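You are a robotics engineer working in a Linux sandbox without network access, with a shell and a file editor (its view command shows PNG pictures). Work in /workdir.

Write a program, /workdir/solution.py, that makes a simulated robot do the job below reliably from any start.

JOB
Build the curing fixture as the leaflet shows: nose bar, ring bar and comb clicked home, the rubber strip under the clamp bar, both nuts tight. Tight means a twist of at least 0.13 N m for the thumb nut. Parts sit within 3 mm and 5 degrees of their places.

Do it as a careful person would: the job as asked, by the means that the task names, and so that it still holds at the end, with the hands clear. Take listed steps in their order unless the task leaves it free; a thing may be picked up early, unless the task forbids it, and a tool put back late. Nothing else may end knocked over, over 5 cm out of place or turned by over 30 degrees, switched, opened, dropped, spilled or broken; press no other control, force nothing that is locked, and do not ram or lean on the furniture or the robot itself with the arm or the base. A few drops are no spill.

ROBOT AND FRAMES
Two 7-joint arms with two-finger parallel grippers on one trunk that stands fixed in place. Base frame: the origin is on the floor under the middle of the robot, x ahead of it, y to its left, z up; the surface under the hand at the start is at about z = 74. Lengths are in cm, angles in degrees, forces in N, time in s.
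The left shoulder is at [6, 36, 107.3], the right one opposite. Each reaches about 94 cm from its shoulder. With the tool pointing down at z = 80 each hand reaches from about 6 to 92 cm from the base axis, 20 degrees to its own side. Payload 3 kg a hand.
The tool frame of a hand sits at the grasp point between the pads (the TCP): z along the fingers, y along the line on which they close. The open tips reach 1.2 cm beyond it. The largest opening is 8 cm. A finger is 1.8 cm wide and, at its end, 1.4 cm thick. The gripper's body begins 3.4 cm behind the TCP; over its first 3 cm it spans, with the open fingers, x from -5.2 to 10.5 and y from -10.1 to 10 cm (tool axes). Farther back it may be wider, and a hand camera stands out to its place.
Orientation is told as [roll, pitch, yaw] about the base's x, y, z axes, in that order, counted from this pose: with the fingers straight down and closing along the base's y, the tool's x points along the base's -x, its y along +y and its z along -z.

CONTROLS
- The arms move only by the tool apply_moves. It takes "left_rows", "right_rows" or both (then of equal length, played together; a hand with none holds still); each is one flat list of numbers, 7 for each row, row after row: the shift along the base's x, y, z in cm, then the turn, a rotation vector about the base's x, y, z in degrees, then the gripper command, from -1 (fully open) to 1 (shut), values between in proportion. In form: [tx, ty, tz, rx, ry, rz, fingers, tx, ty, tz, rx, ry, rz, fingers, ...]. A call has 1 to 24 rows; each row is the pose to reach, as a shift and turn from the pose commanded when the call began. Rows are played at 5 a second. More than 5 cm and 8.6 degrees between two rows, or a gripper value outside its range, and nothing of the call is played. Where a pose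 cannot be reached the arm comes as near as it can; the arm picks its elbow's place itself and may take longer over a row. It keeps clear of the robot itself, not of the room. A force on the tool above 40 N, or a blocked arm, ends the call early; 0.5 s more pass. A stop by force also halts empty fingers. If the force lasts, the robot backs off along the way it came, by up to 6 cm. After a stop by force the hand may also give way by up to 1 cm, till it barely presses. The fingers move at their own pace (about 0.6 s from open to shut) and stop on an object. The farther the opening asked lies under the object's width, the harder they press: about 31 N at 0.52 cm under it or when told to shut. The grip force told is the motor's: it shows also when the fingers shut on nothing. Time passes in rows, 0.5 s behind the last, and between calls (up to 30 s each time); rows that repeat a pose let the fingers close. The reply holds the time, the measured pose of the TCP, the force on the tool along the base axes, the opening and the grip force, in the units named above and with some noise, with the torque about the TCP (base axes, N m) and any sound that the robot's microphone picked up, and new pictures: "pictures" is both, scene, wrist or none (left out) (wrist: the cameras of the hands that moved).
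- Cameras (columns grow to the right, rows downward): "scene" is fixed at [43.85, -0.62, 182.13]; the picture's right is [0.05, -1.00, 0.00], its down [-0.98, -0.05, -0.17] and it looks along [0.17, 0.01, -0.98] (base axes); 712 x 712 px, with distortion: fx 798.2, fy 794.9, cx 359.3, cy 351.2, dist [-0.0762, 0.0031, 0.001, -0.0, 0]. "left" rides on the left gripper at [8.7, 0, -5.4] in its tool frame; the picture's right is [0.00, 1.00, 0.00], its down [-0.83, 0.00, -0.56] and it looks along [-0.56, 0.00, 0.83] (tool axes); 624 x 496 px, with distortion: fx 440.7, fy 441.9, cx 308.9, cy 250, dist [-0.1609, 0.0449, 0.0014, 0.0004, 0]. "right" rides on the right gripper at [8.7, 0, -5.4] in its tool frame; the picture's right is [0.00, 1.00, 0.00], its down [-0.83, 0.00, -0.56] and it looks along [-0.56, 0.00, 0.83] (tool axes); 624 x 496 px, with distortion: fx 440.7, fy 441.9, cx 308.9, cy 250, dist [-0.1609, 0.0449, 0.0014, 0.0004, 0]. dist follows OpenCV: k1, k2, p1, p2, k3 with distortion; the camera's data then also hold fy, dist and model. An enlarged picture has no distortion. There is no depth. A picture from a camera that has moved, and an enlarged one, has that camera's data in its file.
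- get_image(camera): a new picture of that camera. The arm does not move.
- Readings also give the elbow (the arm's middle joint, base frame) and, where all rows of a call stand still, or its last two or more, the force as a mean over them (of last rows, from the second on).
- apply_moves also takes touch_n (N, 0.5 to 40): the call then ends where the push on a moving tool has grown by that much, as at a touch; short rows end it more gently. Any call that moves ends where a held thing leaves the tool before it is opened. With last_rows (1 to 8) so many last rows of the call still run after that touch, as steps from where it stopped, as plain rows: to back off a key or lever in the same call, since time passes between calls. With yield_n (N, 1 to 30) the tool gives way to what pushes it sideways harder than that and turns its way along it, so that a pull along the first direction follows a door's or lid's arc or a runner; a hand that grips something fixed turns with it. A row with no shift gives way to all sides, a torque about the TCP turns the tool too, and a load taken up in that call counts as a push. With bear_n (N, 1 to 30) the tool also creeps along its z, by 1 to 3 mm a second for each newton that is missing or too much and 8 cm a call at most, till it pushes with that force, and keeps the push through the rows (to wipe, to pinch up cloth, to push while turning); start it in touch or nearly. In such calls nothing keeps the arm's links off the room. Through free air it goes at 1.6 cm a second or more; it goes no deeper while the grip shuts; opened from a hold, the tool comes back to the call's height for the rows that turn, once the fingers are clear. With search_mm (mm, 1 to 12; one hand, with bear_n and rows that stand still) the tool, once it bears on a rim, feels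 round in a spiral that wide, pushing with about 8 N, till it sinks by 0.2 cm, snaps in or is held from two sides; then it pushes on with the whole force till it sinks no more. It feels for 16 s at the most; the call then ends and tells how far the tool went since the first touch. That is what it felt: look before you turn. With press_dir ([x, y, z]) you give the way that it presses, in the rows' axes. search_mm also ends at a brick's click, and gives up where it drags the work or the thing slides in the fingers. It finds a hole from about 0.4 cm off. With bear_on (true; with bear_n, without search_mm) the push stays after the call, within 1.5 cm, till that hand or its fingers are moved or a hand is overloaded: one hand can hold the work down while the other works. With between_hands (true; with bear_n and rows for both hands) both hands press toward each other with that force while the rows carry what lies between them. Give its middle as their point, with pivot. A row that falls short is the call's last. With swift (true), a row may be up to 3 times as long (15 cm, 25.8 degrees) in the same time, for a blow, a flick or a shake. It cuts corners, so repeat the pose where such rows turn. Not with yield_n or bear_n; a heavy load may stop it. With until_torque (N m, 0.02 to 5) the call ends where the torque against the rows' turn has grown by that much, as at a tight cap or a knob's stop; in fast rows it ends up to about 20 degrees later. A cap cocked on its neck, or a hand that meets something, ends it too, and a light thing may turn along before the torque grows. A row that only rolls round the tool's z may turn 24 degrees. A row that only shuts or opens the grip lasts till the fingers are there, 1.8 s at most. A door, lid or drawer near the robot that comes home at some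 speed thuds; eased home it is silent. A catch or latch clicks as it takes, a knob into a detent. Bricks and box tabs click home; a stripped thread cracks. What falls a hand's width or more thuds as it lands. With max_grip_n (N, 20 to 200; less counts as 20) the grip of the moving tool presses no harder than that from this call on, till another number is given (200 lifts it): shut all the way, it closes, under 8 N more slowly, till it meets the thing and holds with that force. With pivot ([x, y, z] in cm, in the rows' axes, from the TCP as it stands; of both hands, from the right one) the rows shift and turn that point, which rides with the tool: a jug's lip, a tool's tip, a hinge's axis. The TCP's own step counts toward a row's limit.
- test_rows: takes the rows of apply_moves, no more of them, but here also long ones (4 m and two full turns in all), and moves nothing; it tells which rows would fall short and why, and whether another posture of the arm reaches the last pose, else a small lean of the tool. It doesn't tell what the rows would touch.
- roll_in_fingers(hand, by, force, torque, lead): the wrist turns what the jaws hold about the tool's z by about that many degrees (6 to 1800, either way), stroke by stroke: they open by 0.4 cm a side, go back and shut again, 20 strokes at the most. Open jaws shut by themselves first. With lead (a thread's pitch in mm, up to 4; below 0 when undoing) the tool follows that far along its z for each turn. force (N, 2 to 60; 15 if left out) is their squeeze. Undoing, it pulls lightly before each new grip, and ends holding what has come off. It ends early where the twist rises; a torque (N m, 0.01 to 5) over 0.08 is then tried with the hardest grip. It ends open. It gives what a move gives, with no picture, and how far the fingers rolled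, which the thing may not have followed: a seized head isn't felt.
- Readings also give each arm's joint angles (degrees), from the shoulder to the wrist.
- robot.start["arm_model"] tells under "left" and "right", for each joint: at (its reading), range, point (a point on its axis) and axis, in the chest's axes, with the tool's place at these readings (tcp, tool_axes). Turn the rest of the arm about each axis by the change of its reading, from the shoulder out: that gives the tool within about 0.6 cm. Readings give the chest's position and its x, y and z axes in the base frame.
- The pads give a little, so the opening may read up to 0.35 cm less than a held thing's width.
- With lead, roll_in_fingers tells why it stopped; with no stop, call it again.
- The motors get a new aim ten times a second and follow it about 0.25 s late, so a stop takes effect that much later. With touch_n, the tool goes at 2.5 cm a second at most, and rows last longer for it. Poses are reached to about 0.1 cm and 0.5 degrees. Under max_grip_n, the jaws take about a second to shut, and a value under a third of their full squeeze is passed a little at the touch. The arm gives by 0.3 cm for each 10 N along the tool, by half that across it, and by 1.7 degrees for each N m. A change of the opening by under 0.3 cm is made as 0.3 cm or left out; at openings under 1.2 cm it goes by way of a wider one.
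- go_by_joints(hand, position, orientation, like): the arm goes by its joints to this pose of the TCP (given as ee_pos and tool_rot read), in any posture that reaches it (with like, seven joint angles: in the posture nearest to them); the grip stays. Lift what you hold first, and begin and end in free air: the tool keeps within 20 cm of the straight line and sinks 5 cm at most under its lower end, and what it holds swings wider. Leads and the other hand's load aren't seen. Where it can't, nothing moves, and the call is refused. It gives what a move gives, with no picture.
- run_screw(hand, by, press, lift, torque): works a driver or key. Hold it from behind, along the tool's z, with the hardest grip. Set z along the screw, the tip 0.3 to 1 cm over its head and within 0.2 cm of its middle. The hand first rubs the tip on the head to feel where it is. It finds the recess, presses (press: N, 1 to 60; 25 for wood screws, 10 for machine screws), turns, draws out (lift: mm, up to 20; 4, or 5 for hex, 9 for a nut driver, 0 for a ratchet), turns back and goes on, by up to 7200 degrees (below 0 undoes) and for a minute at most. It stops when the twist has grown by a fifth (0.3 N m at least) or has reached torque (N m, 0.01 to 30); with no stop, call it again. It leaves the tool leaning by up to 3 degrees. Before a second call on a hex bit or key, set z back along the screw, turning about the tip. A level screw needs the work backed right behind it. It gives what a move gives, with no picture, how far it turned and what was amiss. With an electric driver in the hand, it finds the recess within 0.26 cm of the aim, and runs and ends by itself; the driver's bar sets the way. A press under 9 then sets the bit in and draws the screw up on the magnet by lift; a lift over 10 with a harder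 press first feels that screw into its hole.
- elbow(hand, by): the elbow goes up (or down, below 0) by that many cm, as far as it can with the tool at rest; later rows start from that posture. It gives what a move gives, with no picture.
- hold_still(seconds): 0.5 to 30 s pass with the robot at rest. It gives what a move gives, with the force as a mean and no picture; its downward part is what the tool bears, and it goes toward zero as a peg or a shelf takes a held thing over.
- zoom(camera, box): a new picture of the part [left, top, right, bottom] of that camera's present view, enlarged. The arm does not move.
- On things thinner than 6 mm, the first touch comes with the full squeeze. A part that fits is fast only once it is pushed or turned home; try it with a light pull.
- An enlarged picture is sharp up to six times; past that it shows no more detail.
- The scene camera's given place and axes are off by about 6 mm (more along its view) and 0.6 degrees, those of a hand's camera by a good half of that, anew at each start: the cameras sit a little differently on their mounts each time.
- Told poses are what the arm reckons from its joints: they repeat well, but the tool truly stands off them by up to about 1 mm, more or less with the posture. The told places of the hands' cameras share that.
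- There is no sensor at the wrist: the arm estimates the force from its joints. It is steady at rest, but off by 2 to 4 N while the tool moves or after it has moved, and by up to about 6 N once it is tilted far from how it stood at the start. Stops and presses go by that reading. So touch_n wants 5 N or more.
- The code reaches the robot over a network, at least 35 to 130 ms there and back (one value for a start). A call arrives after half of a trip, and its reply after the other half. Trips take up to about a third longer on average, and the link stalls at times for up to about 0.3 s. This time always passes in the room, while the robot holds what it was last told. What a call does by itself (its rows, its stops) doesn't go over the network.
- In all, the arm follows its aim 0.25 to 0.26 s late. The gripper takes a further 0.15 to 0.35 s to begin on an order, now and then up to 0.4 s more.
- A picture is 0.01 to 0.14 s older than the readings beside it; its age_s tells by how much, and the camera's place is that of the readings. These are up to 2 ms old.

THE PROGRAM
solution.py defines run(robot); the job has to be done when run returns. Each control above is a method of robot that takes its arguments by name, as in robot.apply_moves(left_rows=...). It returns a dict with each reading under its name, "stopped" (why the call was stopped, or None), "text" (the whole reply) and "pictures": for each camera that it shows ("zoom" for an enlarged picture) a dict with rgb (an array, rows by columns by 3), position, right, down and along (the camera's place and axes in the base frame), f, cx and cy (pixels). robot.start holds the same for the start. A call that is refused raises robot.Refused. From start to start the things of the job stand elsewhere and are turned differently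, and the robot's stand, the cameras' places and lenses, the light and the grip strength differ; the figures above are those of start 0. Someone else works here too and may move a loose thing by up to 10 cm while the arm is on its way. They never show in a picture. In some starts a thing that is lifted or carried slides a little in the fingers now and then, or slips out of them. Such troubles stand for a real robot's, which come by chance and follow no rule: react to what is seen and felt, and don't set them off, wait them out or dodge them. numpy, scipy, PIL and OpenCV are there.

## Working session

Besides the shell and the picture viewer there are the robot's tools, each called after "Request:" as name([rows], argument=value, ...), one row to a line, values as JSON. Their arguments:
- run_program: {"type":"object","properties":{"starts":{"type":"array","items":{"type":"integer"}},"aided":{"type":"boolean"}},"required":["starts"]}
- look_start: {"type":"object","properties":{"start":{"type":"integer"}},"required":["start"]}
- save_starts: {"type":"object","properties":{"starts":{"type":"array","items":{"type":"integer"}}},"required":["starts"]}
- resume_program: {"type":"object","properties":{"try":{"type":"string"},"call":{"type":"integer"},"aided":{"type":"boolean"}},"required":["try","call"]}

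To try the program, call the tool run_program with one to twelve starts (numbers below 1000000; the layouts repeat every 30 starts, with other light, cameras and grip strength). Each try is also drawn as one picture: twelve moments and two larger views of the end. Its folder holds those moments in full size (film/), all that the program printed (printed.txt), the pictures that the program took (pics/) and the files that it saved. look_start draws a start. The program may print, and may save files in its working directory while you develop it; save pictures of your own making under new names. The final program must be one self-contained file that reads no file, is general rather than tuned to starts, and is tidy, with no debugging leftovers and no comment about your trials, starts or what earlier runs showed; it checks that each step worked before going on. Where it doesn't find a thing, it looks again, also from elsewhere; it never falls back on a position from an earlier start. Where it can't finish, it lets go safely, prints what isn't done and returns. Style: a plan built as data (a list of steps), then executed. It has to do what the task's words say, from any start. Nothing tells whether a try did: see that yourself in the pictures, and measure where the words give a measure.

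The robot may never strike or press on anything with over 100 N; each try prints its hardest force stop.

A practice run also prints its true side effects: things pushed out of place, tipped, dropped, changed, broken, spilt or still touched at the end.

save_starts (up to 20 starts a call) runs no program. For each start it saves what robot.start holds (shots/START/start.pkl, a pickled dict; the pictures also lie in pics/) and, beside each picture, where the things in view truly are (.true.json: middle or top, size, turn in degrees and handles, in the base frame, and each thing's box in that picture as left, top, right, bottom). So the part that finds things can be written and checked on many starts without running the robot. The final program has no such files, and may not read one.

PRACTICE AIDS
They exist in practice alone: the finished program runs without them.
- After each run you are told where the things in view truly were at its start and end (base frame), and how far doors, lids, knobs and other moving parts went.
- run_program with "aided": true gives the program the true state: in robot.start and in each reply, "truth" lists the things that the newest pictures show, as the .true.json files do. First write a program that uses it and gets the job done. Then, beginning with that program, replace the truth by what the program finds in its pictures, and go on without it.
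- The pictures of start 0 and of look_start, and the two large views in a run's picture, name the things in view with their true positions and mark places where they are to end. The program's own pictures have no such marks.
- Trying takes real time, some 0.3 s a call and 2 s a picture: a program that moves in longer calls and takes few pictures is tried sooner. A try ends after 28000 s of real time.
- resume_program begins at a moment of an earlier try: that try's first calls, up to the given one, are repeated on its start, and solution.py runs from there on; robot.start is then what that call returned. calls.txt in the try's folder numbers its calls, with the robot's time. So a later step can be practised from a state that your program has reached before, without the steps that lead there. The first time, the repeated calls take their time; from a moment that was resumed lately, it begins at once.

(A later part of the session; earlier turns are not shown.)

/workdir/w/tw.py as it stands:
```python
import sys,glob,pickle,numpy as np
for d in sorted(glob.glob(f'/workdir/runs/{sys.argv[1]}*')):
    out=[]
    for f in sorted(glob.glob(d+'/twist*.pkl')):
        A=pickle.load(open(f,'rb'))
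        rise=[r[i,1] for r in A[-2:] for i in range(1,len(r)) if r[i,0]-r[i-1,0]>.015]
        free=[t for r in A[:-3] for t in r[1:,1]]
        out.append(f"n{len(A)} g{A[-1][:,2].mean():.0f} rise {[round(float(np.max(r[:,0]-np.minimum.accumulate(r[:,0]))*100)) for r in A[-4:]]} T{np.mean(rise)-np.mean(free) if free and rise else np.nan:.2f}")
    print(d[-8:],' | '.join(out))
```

Request:
run_program(starts=[359,360,361,362,363,364,365,366,367,368,369,370])

```text
start 359: the program ran to its end; ended at 995 s after 559 calls; force stops 0; side effects: none; picture: runs/069_start359/film.png
truly, at the start (base frame, cm): fixture plate middle [61.4, -8.1, 76.6], turned -164.0 degrees; rubber strip middle [52.5, 8.3, 74.4], turned -94.0 degrees; clamp bar middle [41.2, 5.9, 74.4], turned 24.0 degrees; slotted nose bar middle [38.2, -25.3, 74.4], turned 1.0 degrees; brass ring bar middle [42.8, -13.2, 74.4], turned -64.0 degrees; cord comb middle [47.5, -29.6, 74.5], turned 101.0 degrees; thumb nut middle [64.5, -27.8, 74.7], turned -145.0 degrees; thumb nut middle [54.8, -22.3, 74.7], turned -100.0 degrees; blue connector middle [59.0, 33.0, 77.2], turned -90.0 degrees
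truly, at the end (base frame, cm): fixture plate middle [52.3, -6.8, 76.6], turned -180.0 degrees; rubber strip middle [52.2, -2.1, 77.1], turned -180.0 degrees; clamp bar middle [52.2, -2.2, 77.9], turned 0.0 degrees; slotted nose bar middle [52.3, -11.6, 77.2], turned 0.0 degrees; brass ring bar middle [52.3, -8.4, 77.2], turned 0.0 degrees; cord comb middle [52.3, -5.4, 77.7], turned 0.0 degrees; thumb nut middle [48.1, -2.2, 79.0], turned 137.0 degrees; thumb nut middle [56.5, -2.1, 79.0], turned 151.0 degrees; beige connector middle [59.0, 36.2, 77.2], turned -90.0 degrees; blue connector middle [59.0, 33.0, 77.2], turned -90.0 degrees; connector rack middle [59.0, 41.0, 74.8], turned -90.0 degrees; leaflet middle [85.0, -16.0, 87.3], turned -92.0 degrees
[318s #221]   the right hand met something on its way down
[995s #559] The fixture is built.

start 360: the program ran to its end; ended at 1202 s after 651 calls; force stops 0; side effects: none; picture: runs/069_start360/film.png
truly, at the start (base frame, cm): fixture plate middle [59.3, -13.7, 76.6], turned 55.0 degrees; rubber strip middle [64.2, 25.0, 74.4], turned 156.0 degrees; clamp bar middle [80.0, 23.3, 74.4], turned 138.0 degrees; slotted nose bar middle [86.0, -29.1, 74.4], turned 24.0 degrees; brass ring bar middle [57.2, 10.6, 74.4], turned 30.0 degrees; cord comb middle [68.6, 7.0, 74.5], turned -160.0 degrees; thumb nut middle [77.1, -1.9, 74.7], turned 120.0 degrees; thumb nut middle [68.2, -0.2, 74.7], turned 86.0 degrees; blue connector middle [74.0, 43.0, 77.2], turned -90.0 degrees; beige connector middle [74.0, 46.2, 77.2], turned -90.0 degrees; blue connector middle [74.0, 49.4, 77.2], turned -90.0 degrees
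truly, at the end (base frame, cm): fixture plate middle [49.5, -4.4, 76.6], turned -10.0 degrees; rubber strip middle [48.7, -9.0, 77.1], turned -11.0 degrees; clamp bar middle [48.7, -9.1, 77.9], turned -10.0 degrees; slotted nose bar middle [50.4, 0.3, 77.2], turned -10.0 degrees; brass ring bar middle [49.8, -2.8, 77.2], turned 170.0 degrees; cord comb middle [49.2, -5.7, 77.7], turned -11.0 degrees; thumb nut middle [44.5, -8.2, 79.0], turned 86.0 degrees; thumb nut middle [52.8, -9.8, 79.0], turned -76.0 degrees; connector rack middle [74.0, 51.0, 74.8], turned -90.0 degrees
[344s #221]   the rubber strip slipped out of the left hand
[452s #295]   the thumb nut slipped out of the right hand
[503s #322]   the thumb nut slipped out of the right hand
[1202s #651] The fixture is built.

start 361: the program ran to its end; ended at 1038 s after 525 calls; force stops 1, the hardest at 40 N; side effects: none; picture: runs/069_start361/film.png
truly, at the start (base frame, cm): fixture plate middle [50.5, -3.4, 76.6], turned -170.0 degrees; rubber strip middle [55.1, 11.7, 74.4], turned -110.0 degrees; clamp bar middle [62.2, 30.2, 74.4], turned -60.0 degrees; slotted nose bar middle [40.4, -17.4, 74.4], turned 145.0 degrees; brass ring bar middle [66.8, 21.8, 74.4], turned -177.0 degrees; cord comb middle [57.5, -23.4, 74.5], turned -135.0 degrees; thumb nut middle [64.2, 4.0, 74.7], turned -137.0 degrees; thumb nut middle [62.4, -0.4, 74.7], turned 53.0 degrees; blue connector middle [59.0, 43.0, 77.2], turned -90.0 degrees; beige connector middle [59.0, 46.2, 77.2], turned -90.0 degrees; blue connector middle [59.0, 49.4, 77.2], turned -90.0 degrees; teal connector middle [59.0, 52.6, 77.2], turned -90.0 degrees; connector rack middle [59.0, 51.0, 74.8], turned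 -90.0 degrees; beige connector middle [59.0, 55.8, 77.2], turned -90.0 degrees; teal connector middle [59.0, 59.0, 77.2], turned -90.0 degrees; leaflet middle [85.1, -1.2, 87.3], turned -84.0 degrees
truly, at the end (base frame, cm): fixture plate middle [50.5, -3.8, 76.6], turned -171.0 degrees; rubber strip middle [49.7, 0.9, 77.1], turned -170.0 degrees; clamp bar middle [49.7, 0.9, 77.9], turned -171.0 degrees; slotted nose bar middle [51.3, -8.5, 77.2], turned 9.0 degrees; brass ring bar middle [50.7, -5.3, 77.2], turned 9.0 degrees; cord comb middle [50.3, -2.4, 77.7], turned -171.0 degrees; thumb nut middle [45.6, 0.2, 79.0], turned -77.0 degrees; thumb nut middle [53.9, 1.6, 79.0], turned 11.0 degrees; teal connector middle [59.0, 52.6, 77.2], turned -90.0 degrees; connector rack middle [59.0, 51.0, 74.8], turned -90.0 degrees
[1038s #525] The fixture is built.

start 362: the program ran to its end; ended at 1061 s after 586 calls; force stops 0; side effects: none; picture: runs/069_start362/film.png
truly, at the start (base frame, cm): fixture plate middle [51.1, 32.0, 76.6], turned 67.0 degrees; rubber strip middle [62.7, 19.1, 74.4], turned 14.0 degrees; clamp bar middle [50.9, 3.7, 74.4], turned 57.0 degrees; slotted nose bar middle [71.4, -21.4, 74.4], turned -165.0 degrees; brass ring bar middle [49.8, 13.9, 74.4], turned -157.0 degrees; cord comb middle [60.0, -6.9, 74.5], turned -55.0 degrees; thumb nut middle [61.8, 29.9, 74.7], turned 119.0 degrees; thumb nut middle [67.7, 7.6, 74.7], turned -28.0 degrees; leaflet middle [82.9, 10.8, 87.3], turned -89.0 degrees; blue connector middle [59.0, 48.0, 77.2], turned -90.0 degrees; beige connector middle [59.0, 51.2, 77.2], turned -90.0 degrees; blue connector middle [59.0, 54.4, 77.2], turned -90.0 degrees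; teal connector middle [59.0, 57.6, 77.2], turned -90.0 degrees; connector rack middle [59.0, 56.0, 74.8], turned -90.0 degrees; beige connector middle [59.0, 60.8, 77.2], turned -90.0 degrees; teal connector middle [59.0, 64.0, 77.2], turned -90.0 degrees
truly, at the end (base frame, cm): fixture plate middle [45.5, -8.6, 76.6], turned -7.0 degrees; rubber strip middle [44.8, -13.3, 77.1], turned 173.0 degrees; clamp bar middle [44.9, -13.3, 77.9], turned -7.0 degrees; slotted nose bar middle [46.1, -3.8, 77.2], turned 173.0 degrees; brass ring bar middle [45.7, -7.0, 77.2], turned 173.0 degrees; cord comb middle [45.3, -10.0, 77.7], turned 173.0 degrees; thumb nut middle [40.7, -12.7, 79.0], turned -96.0 degrees; thumb nut middle [49.0, -13.8, 79.0], turned 132.0 degrees; blue connector middle [59.0, 48.0, 77.2], turned -90.0 degrees; beige connector middle [59.0, 51.2, 77.2], turned -90.0 degrees; blue connector middle [59.0, 54.4, 77.2], turned -90.0 degrees; teal connector middle [59.0, 57.6, 77.2], turned -90.0 degrees; connector rack middle [59.0, 56.0, 74.8], turned -90.0 degrees; beige connector middle [59.0, 60.8, 77.2], turned -90.0 degrees; holder knob middle [68.5, 60.0, 75.4], turned -90.0 degrees; teal connector middle [59.0, 64.0, 77.2], turned -90.0 degrees
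[1061s #586] The fixture is built.

start 363: the program ran to its end; ended at 1158 s after 651 calls; force stops 0; side effects: none; picture: runs/069_start363/film.png
truly, at the start (base frame, cm): fixture plate middle [65.6, -0.8, 76.6], turned 103.0 degrees; rubber strip middle [43.9, 7.8, 74.4], turned 62.0 degrees; clamp bar middle [63.3, 16.4, 74.4], turned 81.0 degrees; slotted nose bar middle [55.1, -29.3, 74.4], turned -75.0 degrees; brass ring bar middle [50.6, -2.3, 74.4], turned 13.0 degrees; cord comb middle [41.9, -10.0, 74.5], turned 134.0 degrees; thumb nut middle [56.0, -15.6, 74.7], turned 85.0 degrees; thumb nut middle [59.5, -10.4, 74.7], turned 15.0 degrees; blue connector middle [64.0, 38.0, 77.2], turned -90.0 degrees; beige connector middle [64.0, 41.2, 77.2], turned -90.0 degrees; blue connector middle [64.0, 44.4, 77.2], turned -90.0 degrees; teal connector middle [64.0, 47.6, 77.2], turned -90.0 degrees; connector rack middle [64.0, 46.0, 74.8], turned -90.0 degrees; beige connector middle [64.0, 50.8, 77.2], turned -90.0 degrees; holder knob middle [73.5, 50.0, 75.4], turned -90.0 degrees
truly, at the end (base frame, cm): fixture plate middle [45.9, 8.2, 76.6], turned 176.0 degrees; rubber strip middle [46.2, 13.0, 77.1], turned 177.0 degrees; clamp bar middle [46.1, 12.9, 77.9], turned 177.0 degrees; slotted nose bar middle [45.6, 3.4, 77.2], turned -4.0 degrees; brass ring bar middle [45.8, 6.6, 77.2], turned 176.0 degrees; cord comb middle [46.0, 9.6, 77.7], turned 176.0 degrees; thumb nut middle [42.0, 13.2, 79.0], turned -77.0 degrees; thumb nut middle [50.4, 12.6, 79.0], turned -152.0 degrees
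[407s #269]   the right hand shut to 0.0 cm on a part of 1.9 cm
[434s #285]   the thumb nut slipped out of the right hand
[466s #304]   the thumb nut slipped out of the right hand
[1158s #651] The fixture is built.

start 364: the program ran to its end; ended at 1076 s after 593 calls; force stops 0; side effects: none; picture: runs/069_start364/film.png
truly, at the start (base frame, cm): fixture plate middle [56.5, 3.5, 76.6], turned -145.0 degrees; rubber strip middle [74.8, 0.3, 74.4], turned -13.0 degrees; clamp bar middle [65.0, -9.4, 74.4], turned -19.0 degrees; slotted nose bar middle [55.3, -17.3, 74.4], turned -106.0 degrees; brass ring bar middle [77.6, -19.7, 74.4], turned -42.0 degrees; cord comb middle [61.6, -32.6, 74.5], turned 13.0 degrees; thumb nut middle [62.8, -17.3, 74.7], turned -87.0 degrees; thumb nut middle [66.9, -21.3, 74.7], turned 100.0 degrees; blue connector middle [69.0, 33.0, 77.2], turned -90.0 degrees; beige connector middle [69.0, 36.2, 77.2], turned -90.0 degrees; blue connector middle [69.0, 39.4, 77.2], turned -90.0 degrees; teal connector middle [69.0, 42.6, 77.2], turned -90.0 degrees; connector rack middle [69.0, 41.0, 74.8], turned -90.0 degrees; beige connector middle [69.0, 45.8, 77.2], turned -90.0 degrees
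truly, at the end (base frame, cm): fixture plate middle [49.1, 0.4, 76.6], turned 179.0 degrees; rubber strip middle [49.2, 5.2, 77.1], turned -1.0 degrees; clamp bar middle [49.2, 5.2, 77.9], turned -1.0 degrees; slotted nose bar middle [49.0, -4.4, 77.2], turned 179.0 degrees; brass ring bar middle [49.1, -1.2, 77.2], turned 179.0 degrees; cord comb middle [49.1, 1.8, 77.7], turned -1.0 degrees; thumb nut middle [44.9, 5.2, 79.0], turned 160.0 degrees; thumb nut middle [53.3, 5.1, 79.0], turned -21.0 degrees; beige connector middle [69.0, 36.2, 77.2], turned -90.0 degrees; blue connector middle [69.0, 39.4, 77.2], turned -90.0 degrees; blue connector middle [69.0, 33.0, 77.2], turned -90.0 degrees; teal connector middle [69.0, 42.6, 77.2], turned -90.0 degrees; beige connector middle [69.0, 45.8, 77.2], turned -90.0 degrees; connector rack middle [69.0, 41.0, 74.8], turned -90.0 degrees; teal connector middle [69.0, 49.0, 77.2], turned -90.0 degrees; holder knob middle [78.5, 45.0, 75.4], turned -90.0 degrees
[235s #153]   the right hand shut to 0.0 cm on a part of 1.8 cm
[1076s #593] The fixture is built.

start 365: the program ran to its end; ended at 1098 s after 592 calls; force stops 0; side effects: none; picture: runs/069_start365/film.png
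truly, at the start (base frame, cm): fixture plate middle [62.2, -34.1, 76.6], turned 157.0 degrees; rubber strip middle [75.0, -18.3, 74.4], turned 110.0 degrees; clamp bar middle [57.3, -16.8, 74.4], turned 111.0 degrees; slotted nose bar middle [82.9, -25.5, 74.4], turned 103.0 degrees; brass ring bar middle [75.2, 6.6, 74.4], turned 20.0 degrees; cord comb middle [78.4, -6.0, 74.5], turned 80.0 degrees; thumb nut middle [70.4, -6.1, 74.7], turned 40.0 degrees; thumb nut middle [77.7, -32.7, 74.7], turned 134.0 degrees; blue connector middle [74.0, 28.0, 77.2], turned -90.0 degrees; beige connector middle [74.0, 31.2, 77.2], turned -90.0 degrees
truly, at the end (base frame, cm): fixture plate middle [49.9, 0.7, 76.6], turned 178.0 degrees; rubber strip middle [50.0, 5.5, 77.1], turned -2.0 degrees; clamp bar middle [50.0, 5.4, 77.9], turned -2.0 degrees; slotted nose bar middle [49.7, -4.0, 77.2], turned -2.0 degrees; brass ring bar middle [49.8, -0.8, 77.2], turned -2.0 degrees; cord comb middle [49.9, 2.1, 77.7], turned -2.0 degrees; thumb nut middle [54.2, 5.3, 79.0], turned -80.0 degrees; thumb nut middle [45.8, 5.6, 79.0], turned 62.0 degrees; teal connector middle [74.0, 37.6, 77.2], turned -90.0 degrees; blue connector middle [74.0, 34.4, 77.2], turned -90.0 degrees; beige connector middle [74.0, 40.8, 77.2], turned -90.0 degrees; beige connector middle [74.0, 31.2, 77.2], turned -90.0 degrees; teal connector middle [74.0, 44.0, 77.2], turned -90.0 degrees; blue connector middle [74.0, 28.0, 77.2], turned -90.0 degrees; connector rack middle [74.0, 36.0, 74.8], turned -90.0 degrees; holder knob middle [83.5, 40.0, 75.4], turned -90.0 degrees
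[121s #62]  push nose bar ('nose bar', array([-3.41, -0.8 ]), '', 'right', '(83.93,-25.44,74.45 h103.3)', '(82.46,-25.35,74.45 h70.2)')
[1098s #592] The fixture is built.

start 366: the program ran to its end; ended at 1071 s after 569 calls; force stops 0; side effects: none; picture: runs/069_start366/film.png
truly, at the start (base frame, cm): fixture plate middle [63.2, -1.1, 76.6], turned -136.0 degrees; rubber strip middle [45.4, 21.6, 74.4], turned 71.0 degrees; clamp bar middle [60.3, 13.4, 74.4], turned -6.0 degrees; slotted nose bar middle [64.4, -17.4, 74.4], turned 27.0 degrees; brass ring bar middle [40.2, 1.3, 74.4], turned -139.0 degrees; cord comb middle [48.9, 3.7, 74.5], turned -97.0 degrees; thumb nut middle [48.2, -23.5, 74.7], turned 88.0 degrees; thumb nut middle [49.5, -17.7, 74.7], turned 88.0 degrees; blue connector middle [59.0, 38.0, 77.2], turned -90.0 degrees; beige connector middle [59.0, 41.2, 77.2], turned -90.0 degrees; leaflet middle [86.9, -0.9, 87.3], turned -86.0 degrees; connector rack middle [59.0, 46.0, 74.8], turned -90.0 degrees
truly, at the end (base frame, cm): fixture plate middle [56.4, -1.1, 76.6], turned 177.0 degrees; rubber strip middle [56.6, 3.5, 77.1], turned 178.0 degrees; clamp bar middle [56.6, 3.5, 77.9], turned 177.0 degrees; slotted nose bar middle [56.1, -5.9, 77.2], turned -3.0 degrees; brass ring bar middle [56.3, -2.7, 77.2], turned -3.0 degrees; cord comb middle [56.4, 0.3, 77.7], turned 177.0 degrees; thumb nut middle [60.8, 3.4, 79.0], turned -31.0 degrees; thumb nut middle [52.4, 3.8, 79.0], turned -5.0 degrees; blue connector middle [59.0, 38.0, 77.2], turned -90.0 degrees; beige connector middle [59.0, 41.2, 77.2], turned -90.0 degrees; connector rack middle [59.0, 46.0, 74.8], turned -90.0 degrees
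[1071s #569] The fixture is built.

start 367: the program ran to its end; ended at 1044 s after 555 calls; force stops 0; side effects: none; picture: runs/069_start367/film.png
truly, at the start (base frame, cm): fixture plate middle [60.4, 2.3, 76.6], turned 178.0 degrees; rubber strip middle [62.6, 31.0, 74.4], turned 21.0 degrees; clamp bar middle [46.1, 10.4, 74.4], turned -14.0 degrees; slotted nose bar middle [56.9, -25.1, 74.4], turned 115.0 degrees; brass ring bar middle [69.2, 13.7, 74.4], turned -102.0 degrees; cord comb middle [38.0, 2.1, 74.5], turned -37.0 degrees; thumb nut middle [58.1, -13.7, 74.7], turned 147.0 degrees; thumb nut middle [52.0, -11.3, 74.7], turned -93.0 degrees; blue connector middle [59.0, 48.0, 77.2], turned -90.0 degrees; beige connector middle [59.0, 51.2, 77.2], turned -90.0 degrees; blue connector middle [59.0, 54.4, 77.2], turned -90.0 degrees; leaflet middle [85.4, 1.2, 87.3], turned -95.0 degrees; connector rack middle [59.0, 56.0, 74.8], turned -90.0 degrees; holder knob middle [68.5, 60.0, 75.4], turned -90.0 degrees
truly, at the end (base frame, cm): fixture plate middle [54.3, 3.2, 76.6], turned -179.0 degrees; rubber strip middle [54.2, 7.9, 77.1], turned 1.0 degrees; clamp bar middle [54.2, 7.8, 77.9], turned -180.0 degrees; slotted nose bar middle [54.3, -1.6, 77.2], turned 1.0 degrees; brass ring bar middle [54.3, 1.6, 77.2], turned 1.0 degrees; cord comb middle [54.2, 4.6, 77.7], turned -179.0 degrees; thumb nut middle [58.4, 7.9, 79.0], turned -13.0 degrees; thumb nut middle [50.0, 7.8, 79.0], turned 168.0 degrees; blue connector middle [59.0, 48.0, 77.2], turned -90.0 degrees; beige connector middle [59.0, 51.2, 77.2], turned -90.0 degrees; connector rack middle [59.0, 56.0, 74.8], turned -90.0 degrees
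[172s #103]  push ring bar ('ring bar', array([-5.85,  1.31]), '', 'left', '(69.12,13.18,74.45 h77.4)', '(63.26,14.49,74.45 h77.4)')
[1044s #555] The fixture is built.

start 368: the program ran to its end; ended at 1128 s after 616 calls; force stops 0; side effects: none; picture: runs/069_start368/film.png
truly, at the start (base frame, cm): fixture plate middle [58.8, -1.9, 76.6], turned 156.0 degrees; rubber strip middle [59.9, 17.7, 74.4], turned -51.0 degrees; clamp bar middle [81.8, 5.4, 74.4], turned 79.0 degrees; slotted nose bar middle [75.0, -4.2, 74.4], turned 167.0 degrees; brass ring bar middle [76.9, 20.6, 74.4], turned -23.0 degrees; cord comb middle [76.7, -16.7, 74.5], turned 3.0 degrees; thumb nut middle [75.7, 5.0, 74.7], turned -9.0 degrees; thumb nut middle [70.2, 11.6, 74.7], turned -52.0 degrees; blue connector middle [74.0, 43.0, 77.2], turned -90.0 degrees; beige connector middle [74.0, 46.2, 77.2], turned -90.0 degrees; blue connector middle [74.0, 49.4, 77.2], turned -90.0 degrees
truly, at the end (base frame, cm): fixture plate middle [49.5, 0.2, 76.6], turned -178.0 degrees; rubber strip middle [49.3, 4.8, 77.1], turned 3.0 degrees; clamp bar middle [49.3, 4.9, 77.9], turned -178.0 degrees; slotted nose bar middle [49.6, -4.6, 77.2], turned -178.0 degrees; brass ring bar middle [49.5, -1.4, 77.2], turned 2.0 degrees; cord comb middle [49.4, 1.6, 77.7], turned 2.0 degrees; thumb nut middle [45.1, 4.7, 79.0], turned 60.0 degrees; thumb nut middle [53.5, 5.0, 79.0], turned -158.0 degrees; blue connector middle [74.0, 43.0, 77.2], turned -90.0 degrees; beige connector middle [74.0, 46.2, 77.2], turned -90.0 degrees; blue connector middle [74.0, 49.4, 77.2], turned -90.0 degrees; teal connector middle [74.0, 52.6, 77.2], turned -90.0 degrees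; connector rack middle [74.0, 51.0, 74.8], turned -90.0 degrees; beige connector middle [74.0, 55.8, 77.2], turned -90.0 degrees; teal connector middle [74.0, 59.0, 77.2], turned -90.0 degrees; holder knob middle [83.5, 55.0, 75.4], turned -90.0 degrees
[119s #66]   the right hand shut to 0.0 cm on a part of 2.0 cm
[347s #226]  push clamp bar ('clamp bar', array([-2.95,  0.54]), '', 'left', '(81.44,5.20,74.40 h79.5)', '(78.49,5.74,74.40 h79.5)')
[1128s #616] The fixture is built.

start 369: the program ran to its end; ended at 1135 s after 598 calls; force stops 0; side effects: none; picture: runs/069_start369/film.png
truly, at the start (base frame, cm): fixture plate middle [73.7, 0.9, 76.6], turned -111.0 degrees; rubber strip middle [71.7, 18.7, 74.4], turned 136.0 degrees; clamp bar middle [66.7, -13.7, 74.4], turned -14.0 degrees; slotted nose bar middle [54.7, 3.6, 74.4], turned -72.0 degrees; brass ring bar middle [61.6, 3.7, 74.4], turned -86.0 degrees; cord comb middle [76.5, -24.9, 74.5], turned -171.0 degrees; thumb nut middle [88.5, -23.0, 74.7], turned 20.0 degrees; thumb nut middle [64.3, -18.4, 74.7], turned 87.0 degrees; blue connector middle [74.0, 43.0, 77.2], turned -90.0 degrees; beige connector middle [74.0, 46.2, 77.2], turned -90.0 degrees
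truly, at the end (base frame, cm): fixture plate middle [50.2, -7.6, 76.6], turned 177.0 degrees; rubber strip middle [50.4, -2.9, 77.1], turned 177.0 degrees; clamp bar middle [50.4, -2.9, 77.9], turned 178.0 degrees; slotted nose bar middle [50.0, -12.4, 77.2], turned 177.0 degrees; brass ring bar middle [50.2, -9.2, 77.2], turned 177.0 degrees; cord comb middle [50.3, -6.2, 77.7], turned 177.0 degrees; thumb nut middle [46.3, -2.7, 79.0], turned -117.0 degrees; thumb nut middle [54.7, -3.1, 79.0], turned -19.0 degrees; blue connector middle [74.0, 43.0, 77.2], turned -90.0 degrees; beige connector middle [74.0, 46.2, 77.2], turned -90.0 degrees; blue connector middle [74.0, 49.4, 77.2], turned -90.0 degrees; connector rack middle [74.0, 51.0, 74.8], turned -90.0 degrees
[54s #33]   the left hand shut to 0.0 cm on a part of 2.0 cm
[217s #126]   the ring bar slipped out of the left hand
[1135s #598] The fixture is built.

start 370: the program ran to its end; ended at 1134 s after 597 calls; force stops 0; side effects: none; picture: runs/069_start370/film.png
truly, at the start (base frame, cm): fixture plate middle [69.0, -2.3, 76.6], turned 92.0 degrees; rubber strip middle [66.4, 22.5, 74.4], turned -166.0 degrees; clamp bar middle [58.7, -6.0, 74.4], turned 105.0 degrees; slotted nose bar middle [65.0, -23.0, 74.4], turned -65.0 degrees; brass ring bar middle [70.2, 12.1, 74.4], turned 47.0 degrees; cord comb middle [47.6, 0.8, 74.5], turned 19.0 degrees; thumb nut middle [57.7, -21.6, 74.7], turned -52.0 degrees; thumb nut middle [77.4, 9.2, 74.7], turned 81.0 degrees; blue connector middle [69.0, 38.0, 77.2], turned -90.0 degrees; beige connector middle [69.0, 41.2, 77.2], turned -90.0 degrees; blue connector middle [69.0, 44.4, 77.2], turned -90.0 degrees; teal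 connector middle [69.0, 47.6, 77.2], turned -90.0 degrees; connector rack middle [69.0, 46.0, 74.8], turned -90.0 degrees
truly, at the end (base frame, cm): fixture plate middle [45.8, 0.2, 76.6], turned -10.0 degrees; rubber strip middle [45.0, -4.5, 77.1], turned -10.0 degrees; clamp bar middle [45.0, -4.4, 77.9], turned -9.0 degrees; slotted nose bar middle [46.6, 5.0, 77.2], turned -10.0 degrees; brass ring bar middle [46.0, 1.8, 77.2], turned 170.0 degrees; cord comb middle [45.5, -1.2, 77.7], turned -10.0 degrees; thumb nut middle [49.1, -5.1, 79.0], turned 61.0 degrees; thumb nut middle [40.8, -3.7, 79.0], turned 176.0 degrees; blue connector middle [69.0, 38.0, 77.2], turned -90.0 degrees; beige connector middle [69.0, 41.2, 77.2], turned -90.0 degrees; blue connector middle [69.0, 44.4, 77.2], turned -90.0 degrees; teal connector middle [69.0, 47.6, 77.2], turned -90.0 degrees; beige connector middle [69.0, 50.8, 77.2], turned -90.0 degrees; connector rack middle [69.0, 46.0, 74.8], turned -90.0 degrees
[405s #254]   the clamp bar slipped out of the left hand
[1134s #597] The fixture is built.
```

```bash
cd /workdir; python3 w/tw.py 069 | tail -20; grep -B8 -A8 "met something" runs/069_start359/log.txt | cut -c1-230; echo; grep -B4 -A6 "passed its limit" runs/069_start361/log.txt | cut -c1-230
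```

```text
start359 n6 g37 rise [0, 0, 12, 12] T0.25 | n6 g37 rise [0, 0, 10, 10] T0.22 | n2 g37 rise [12, 12] Tnan
start360 n6 g41 rise [0, 0, 8, 11] T0.26 | n8 g41 rise [0, 0, 11, 11] T0.29 | n2 g41 rise [7, 11] Tnan
start361 n5 g38 rise [0, 0, 13, 11] T0.14 | n5 g38 rise [0, 0, 13, 10] T0.29 | n2 g38 rise [10, 11] Tnan
start362 n6 g34 rise [0, 0, 9, 9] T0.21 | n8 g34 rise [3, 3, 9, 9] T0.23 | n2 g34 rise [9, 9] Tnan
start363 n7 g34 rise [0, 0, 9, 9] T0.24 | n7 g34 rise [0, 0, 9, 9] T0.21 | n2 g34 rise [9, 9] Tnan
start364 n7 g43 rise [0, 2, 9, 11] T0.33 | n7 g43 rise [0, 2, 9, 9] T0.34 | n2 g43 rise [9, 9] Tnan
start365 n7 g33 rise [0, 0, 10, 10] T0.22 | n7 g33 rise [0, 4, 10, 10] T0.27 | n2 g33 rise [10, 10] Tnan
start366 n6 g43 rise [0, 0, 10, 10] T0.30 | n6 g43 rise [0, 0, 7, 14] T0.29 | n2 g43 rise [10, 10] Tnan
start367 n6 g39 rise [0, 3, 11, 11] T0.26 | n6 g39 rise [0, 0, 11, 11] T0.26 | n2 g39 rise [11, 11] Tnan
start368 n8 g36 rise [0, 3, 11, 8] T0.15 | n7 g36 rise [0, 0, 11, 8] T0.21 | n2 g36 rise [8, 8] Tnan
start369 n6 g29 rise [0, 0, 9, 9] T0.23 | n5 g29 rise [0, 0, 9, 9] T0.25 | n2 g29 rise [9, 9] Tnan
start370 n6 g35 rise [0, 0, 10, 9] T0.29 | n7 g35 rise [0, 2, 9, 9] T0.27 | n2 g35 rise [9, 9] Tnan
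  [309s #213] note rubber strip 0 0.00 (52.38,-1.80,77.12 h-0.4) False
  [312s #217] sight plate 0 0.92 (52.32,-6.61,76.70 h179.6) moved [ 0.02  0.06 -0.06] o029
  [312s #217] seat rubber strip foot 0.057 [0.89]
  [312s #217] step ended 
lay the clamp bar on the strip
  [312s #217] approach clamp bar  right [ 0.    0.    1.05 -0.   -0.    0.  ] open 3.0 -71 46.5
  [315s #219] sight clamp bar 0 1.00 (41.11,5.83,74.40 h24.5) moved [0.62 0.14 0.32] o030
  [318s #221] apply_moves right {'touch_n': 9} pos [41.13, 5.91, 76.07] F [-1.6, -1.6, 2.1] w 3.04   stopped in row 6 (right hand): the force on the tool changed by as much as was asked; the 
  the right hand met something on its way down
  [324s #224] look_over 52 -7
  [328s #227] note plate 0 0.80 (52.30,-6.67,76.70 h179.5) True
  [328s #228] note clamp bar 0 0.75 (46.01,4.22,74.40 h30.7) True
  [328s #228] approach clamp bar  right [ 0.06  0.    1.24  0.   15.    0.  ] open 3.0 -59 54.3
  [334s #230] sight clamp bar 0 1.00 (46.01,4.25,74.40 h30.7) moved [0.01 0.02 0.02] o031
  [341s #236] take right clamp bar w 1.5 pose [  0.26  -0.07  -1.21  -0.02 -15.     0.15] seen-pose [-0.02 -0.    0.05  0.01  0.52 -0.04] True [0.97, 0.76, 0.67, 0.97] roll 0 stripes 0.0
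  [342s #237] put_down right clamp bar (41.13,7.66,75.69 h-90.0)
  [351s #242] note clamp bar 0 0.00 (41.20,7.60,74.40 h90.3) True

  [272s #161] sight plate 0 0.97 (50.58,-3.33,76.70 h-170.6) moved [ 0.02 -0.    0.04] o018
  [275s #165] load comb True [0.8, 0.8] corr [ 0.    0.03  0.06  0.04 -0.06  1.02] o019
  [275s #165] sight plate 0 0.98 (50.60,-3.34,76.70 h-170.6) moved [ 0.01 -0.    0.01] o020
  [278s #168] lower right (50.59,-1.97,78.57 h-170.8) mouth 0.42
  [279s #169] apply_moves right {'bear_n': 10} pos [50.6, -1.98, 78.57] F [-0.7, 0.1, 1.1] w 1.05   stopped in row 4 (right hand): the force on the tool passed its limit at 40 N (the reading
  [279s #169] lowered to [-0.01 -0.01  0.   -0.2   0.29  0.13]
  [281s #171] note comb 0 0.00 (50.39,-1.97,77.79 h9.2) False
  [284s #174] sight plate 0 0.93 (50.63,-3.34,76.70 h-171.0) moved [-0.02 -0.01 -0.36] o021
  [284s #174] seat comb foot 0.162 [0.71]
  [284s #174] step ended 
click the comb home
```

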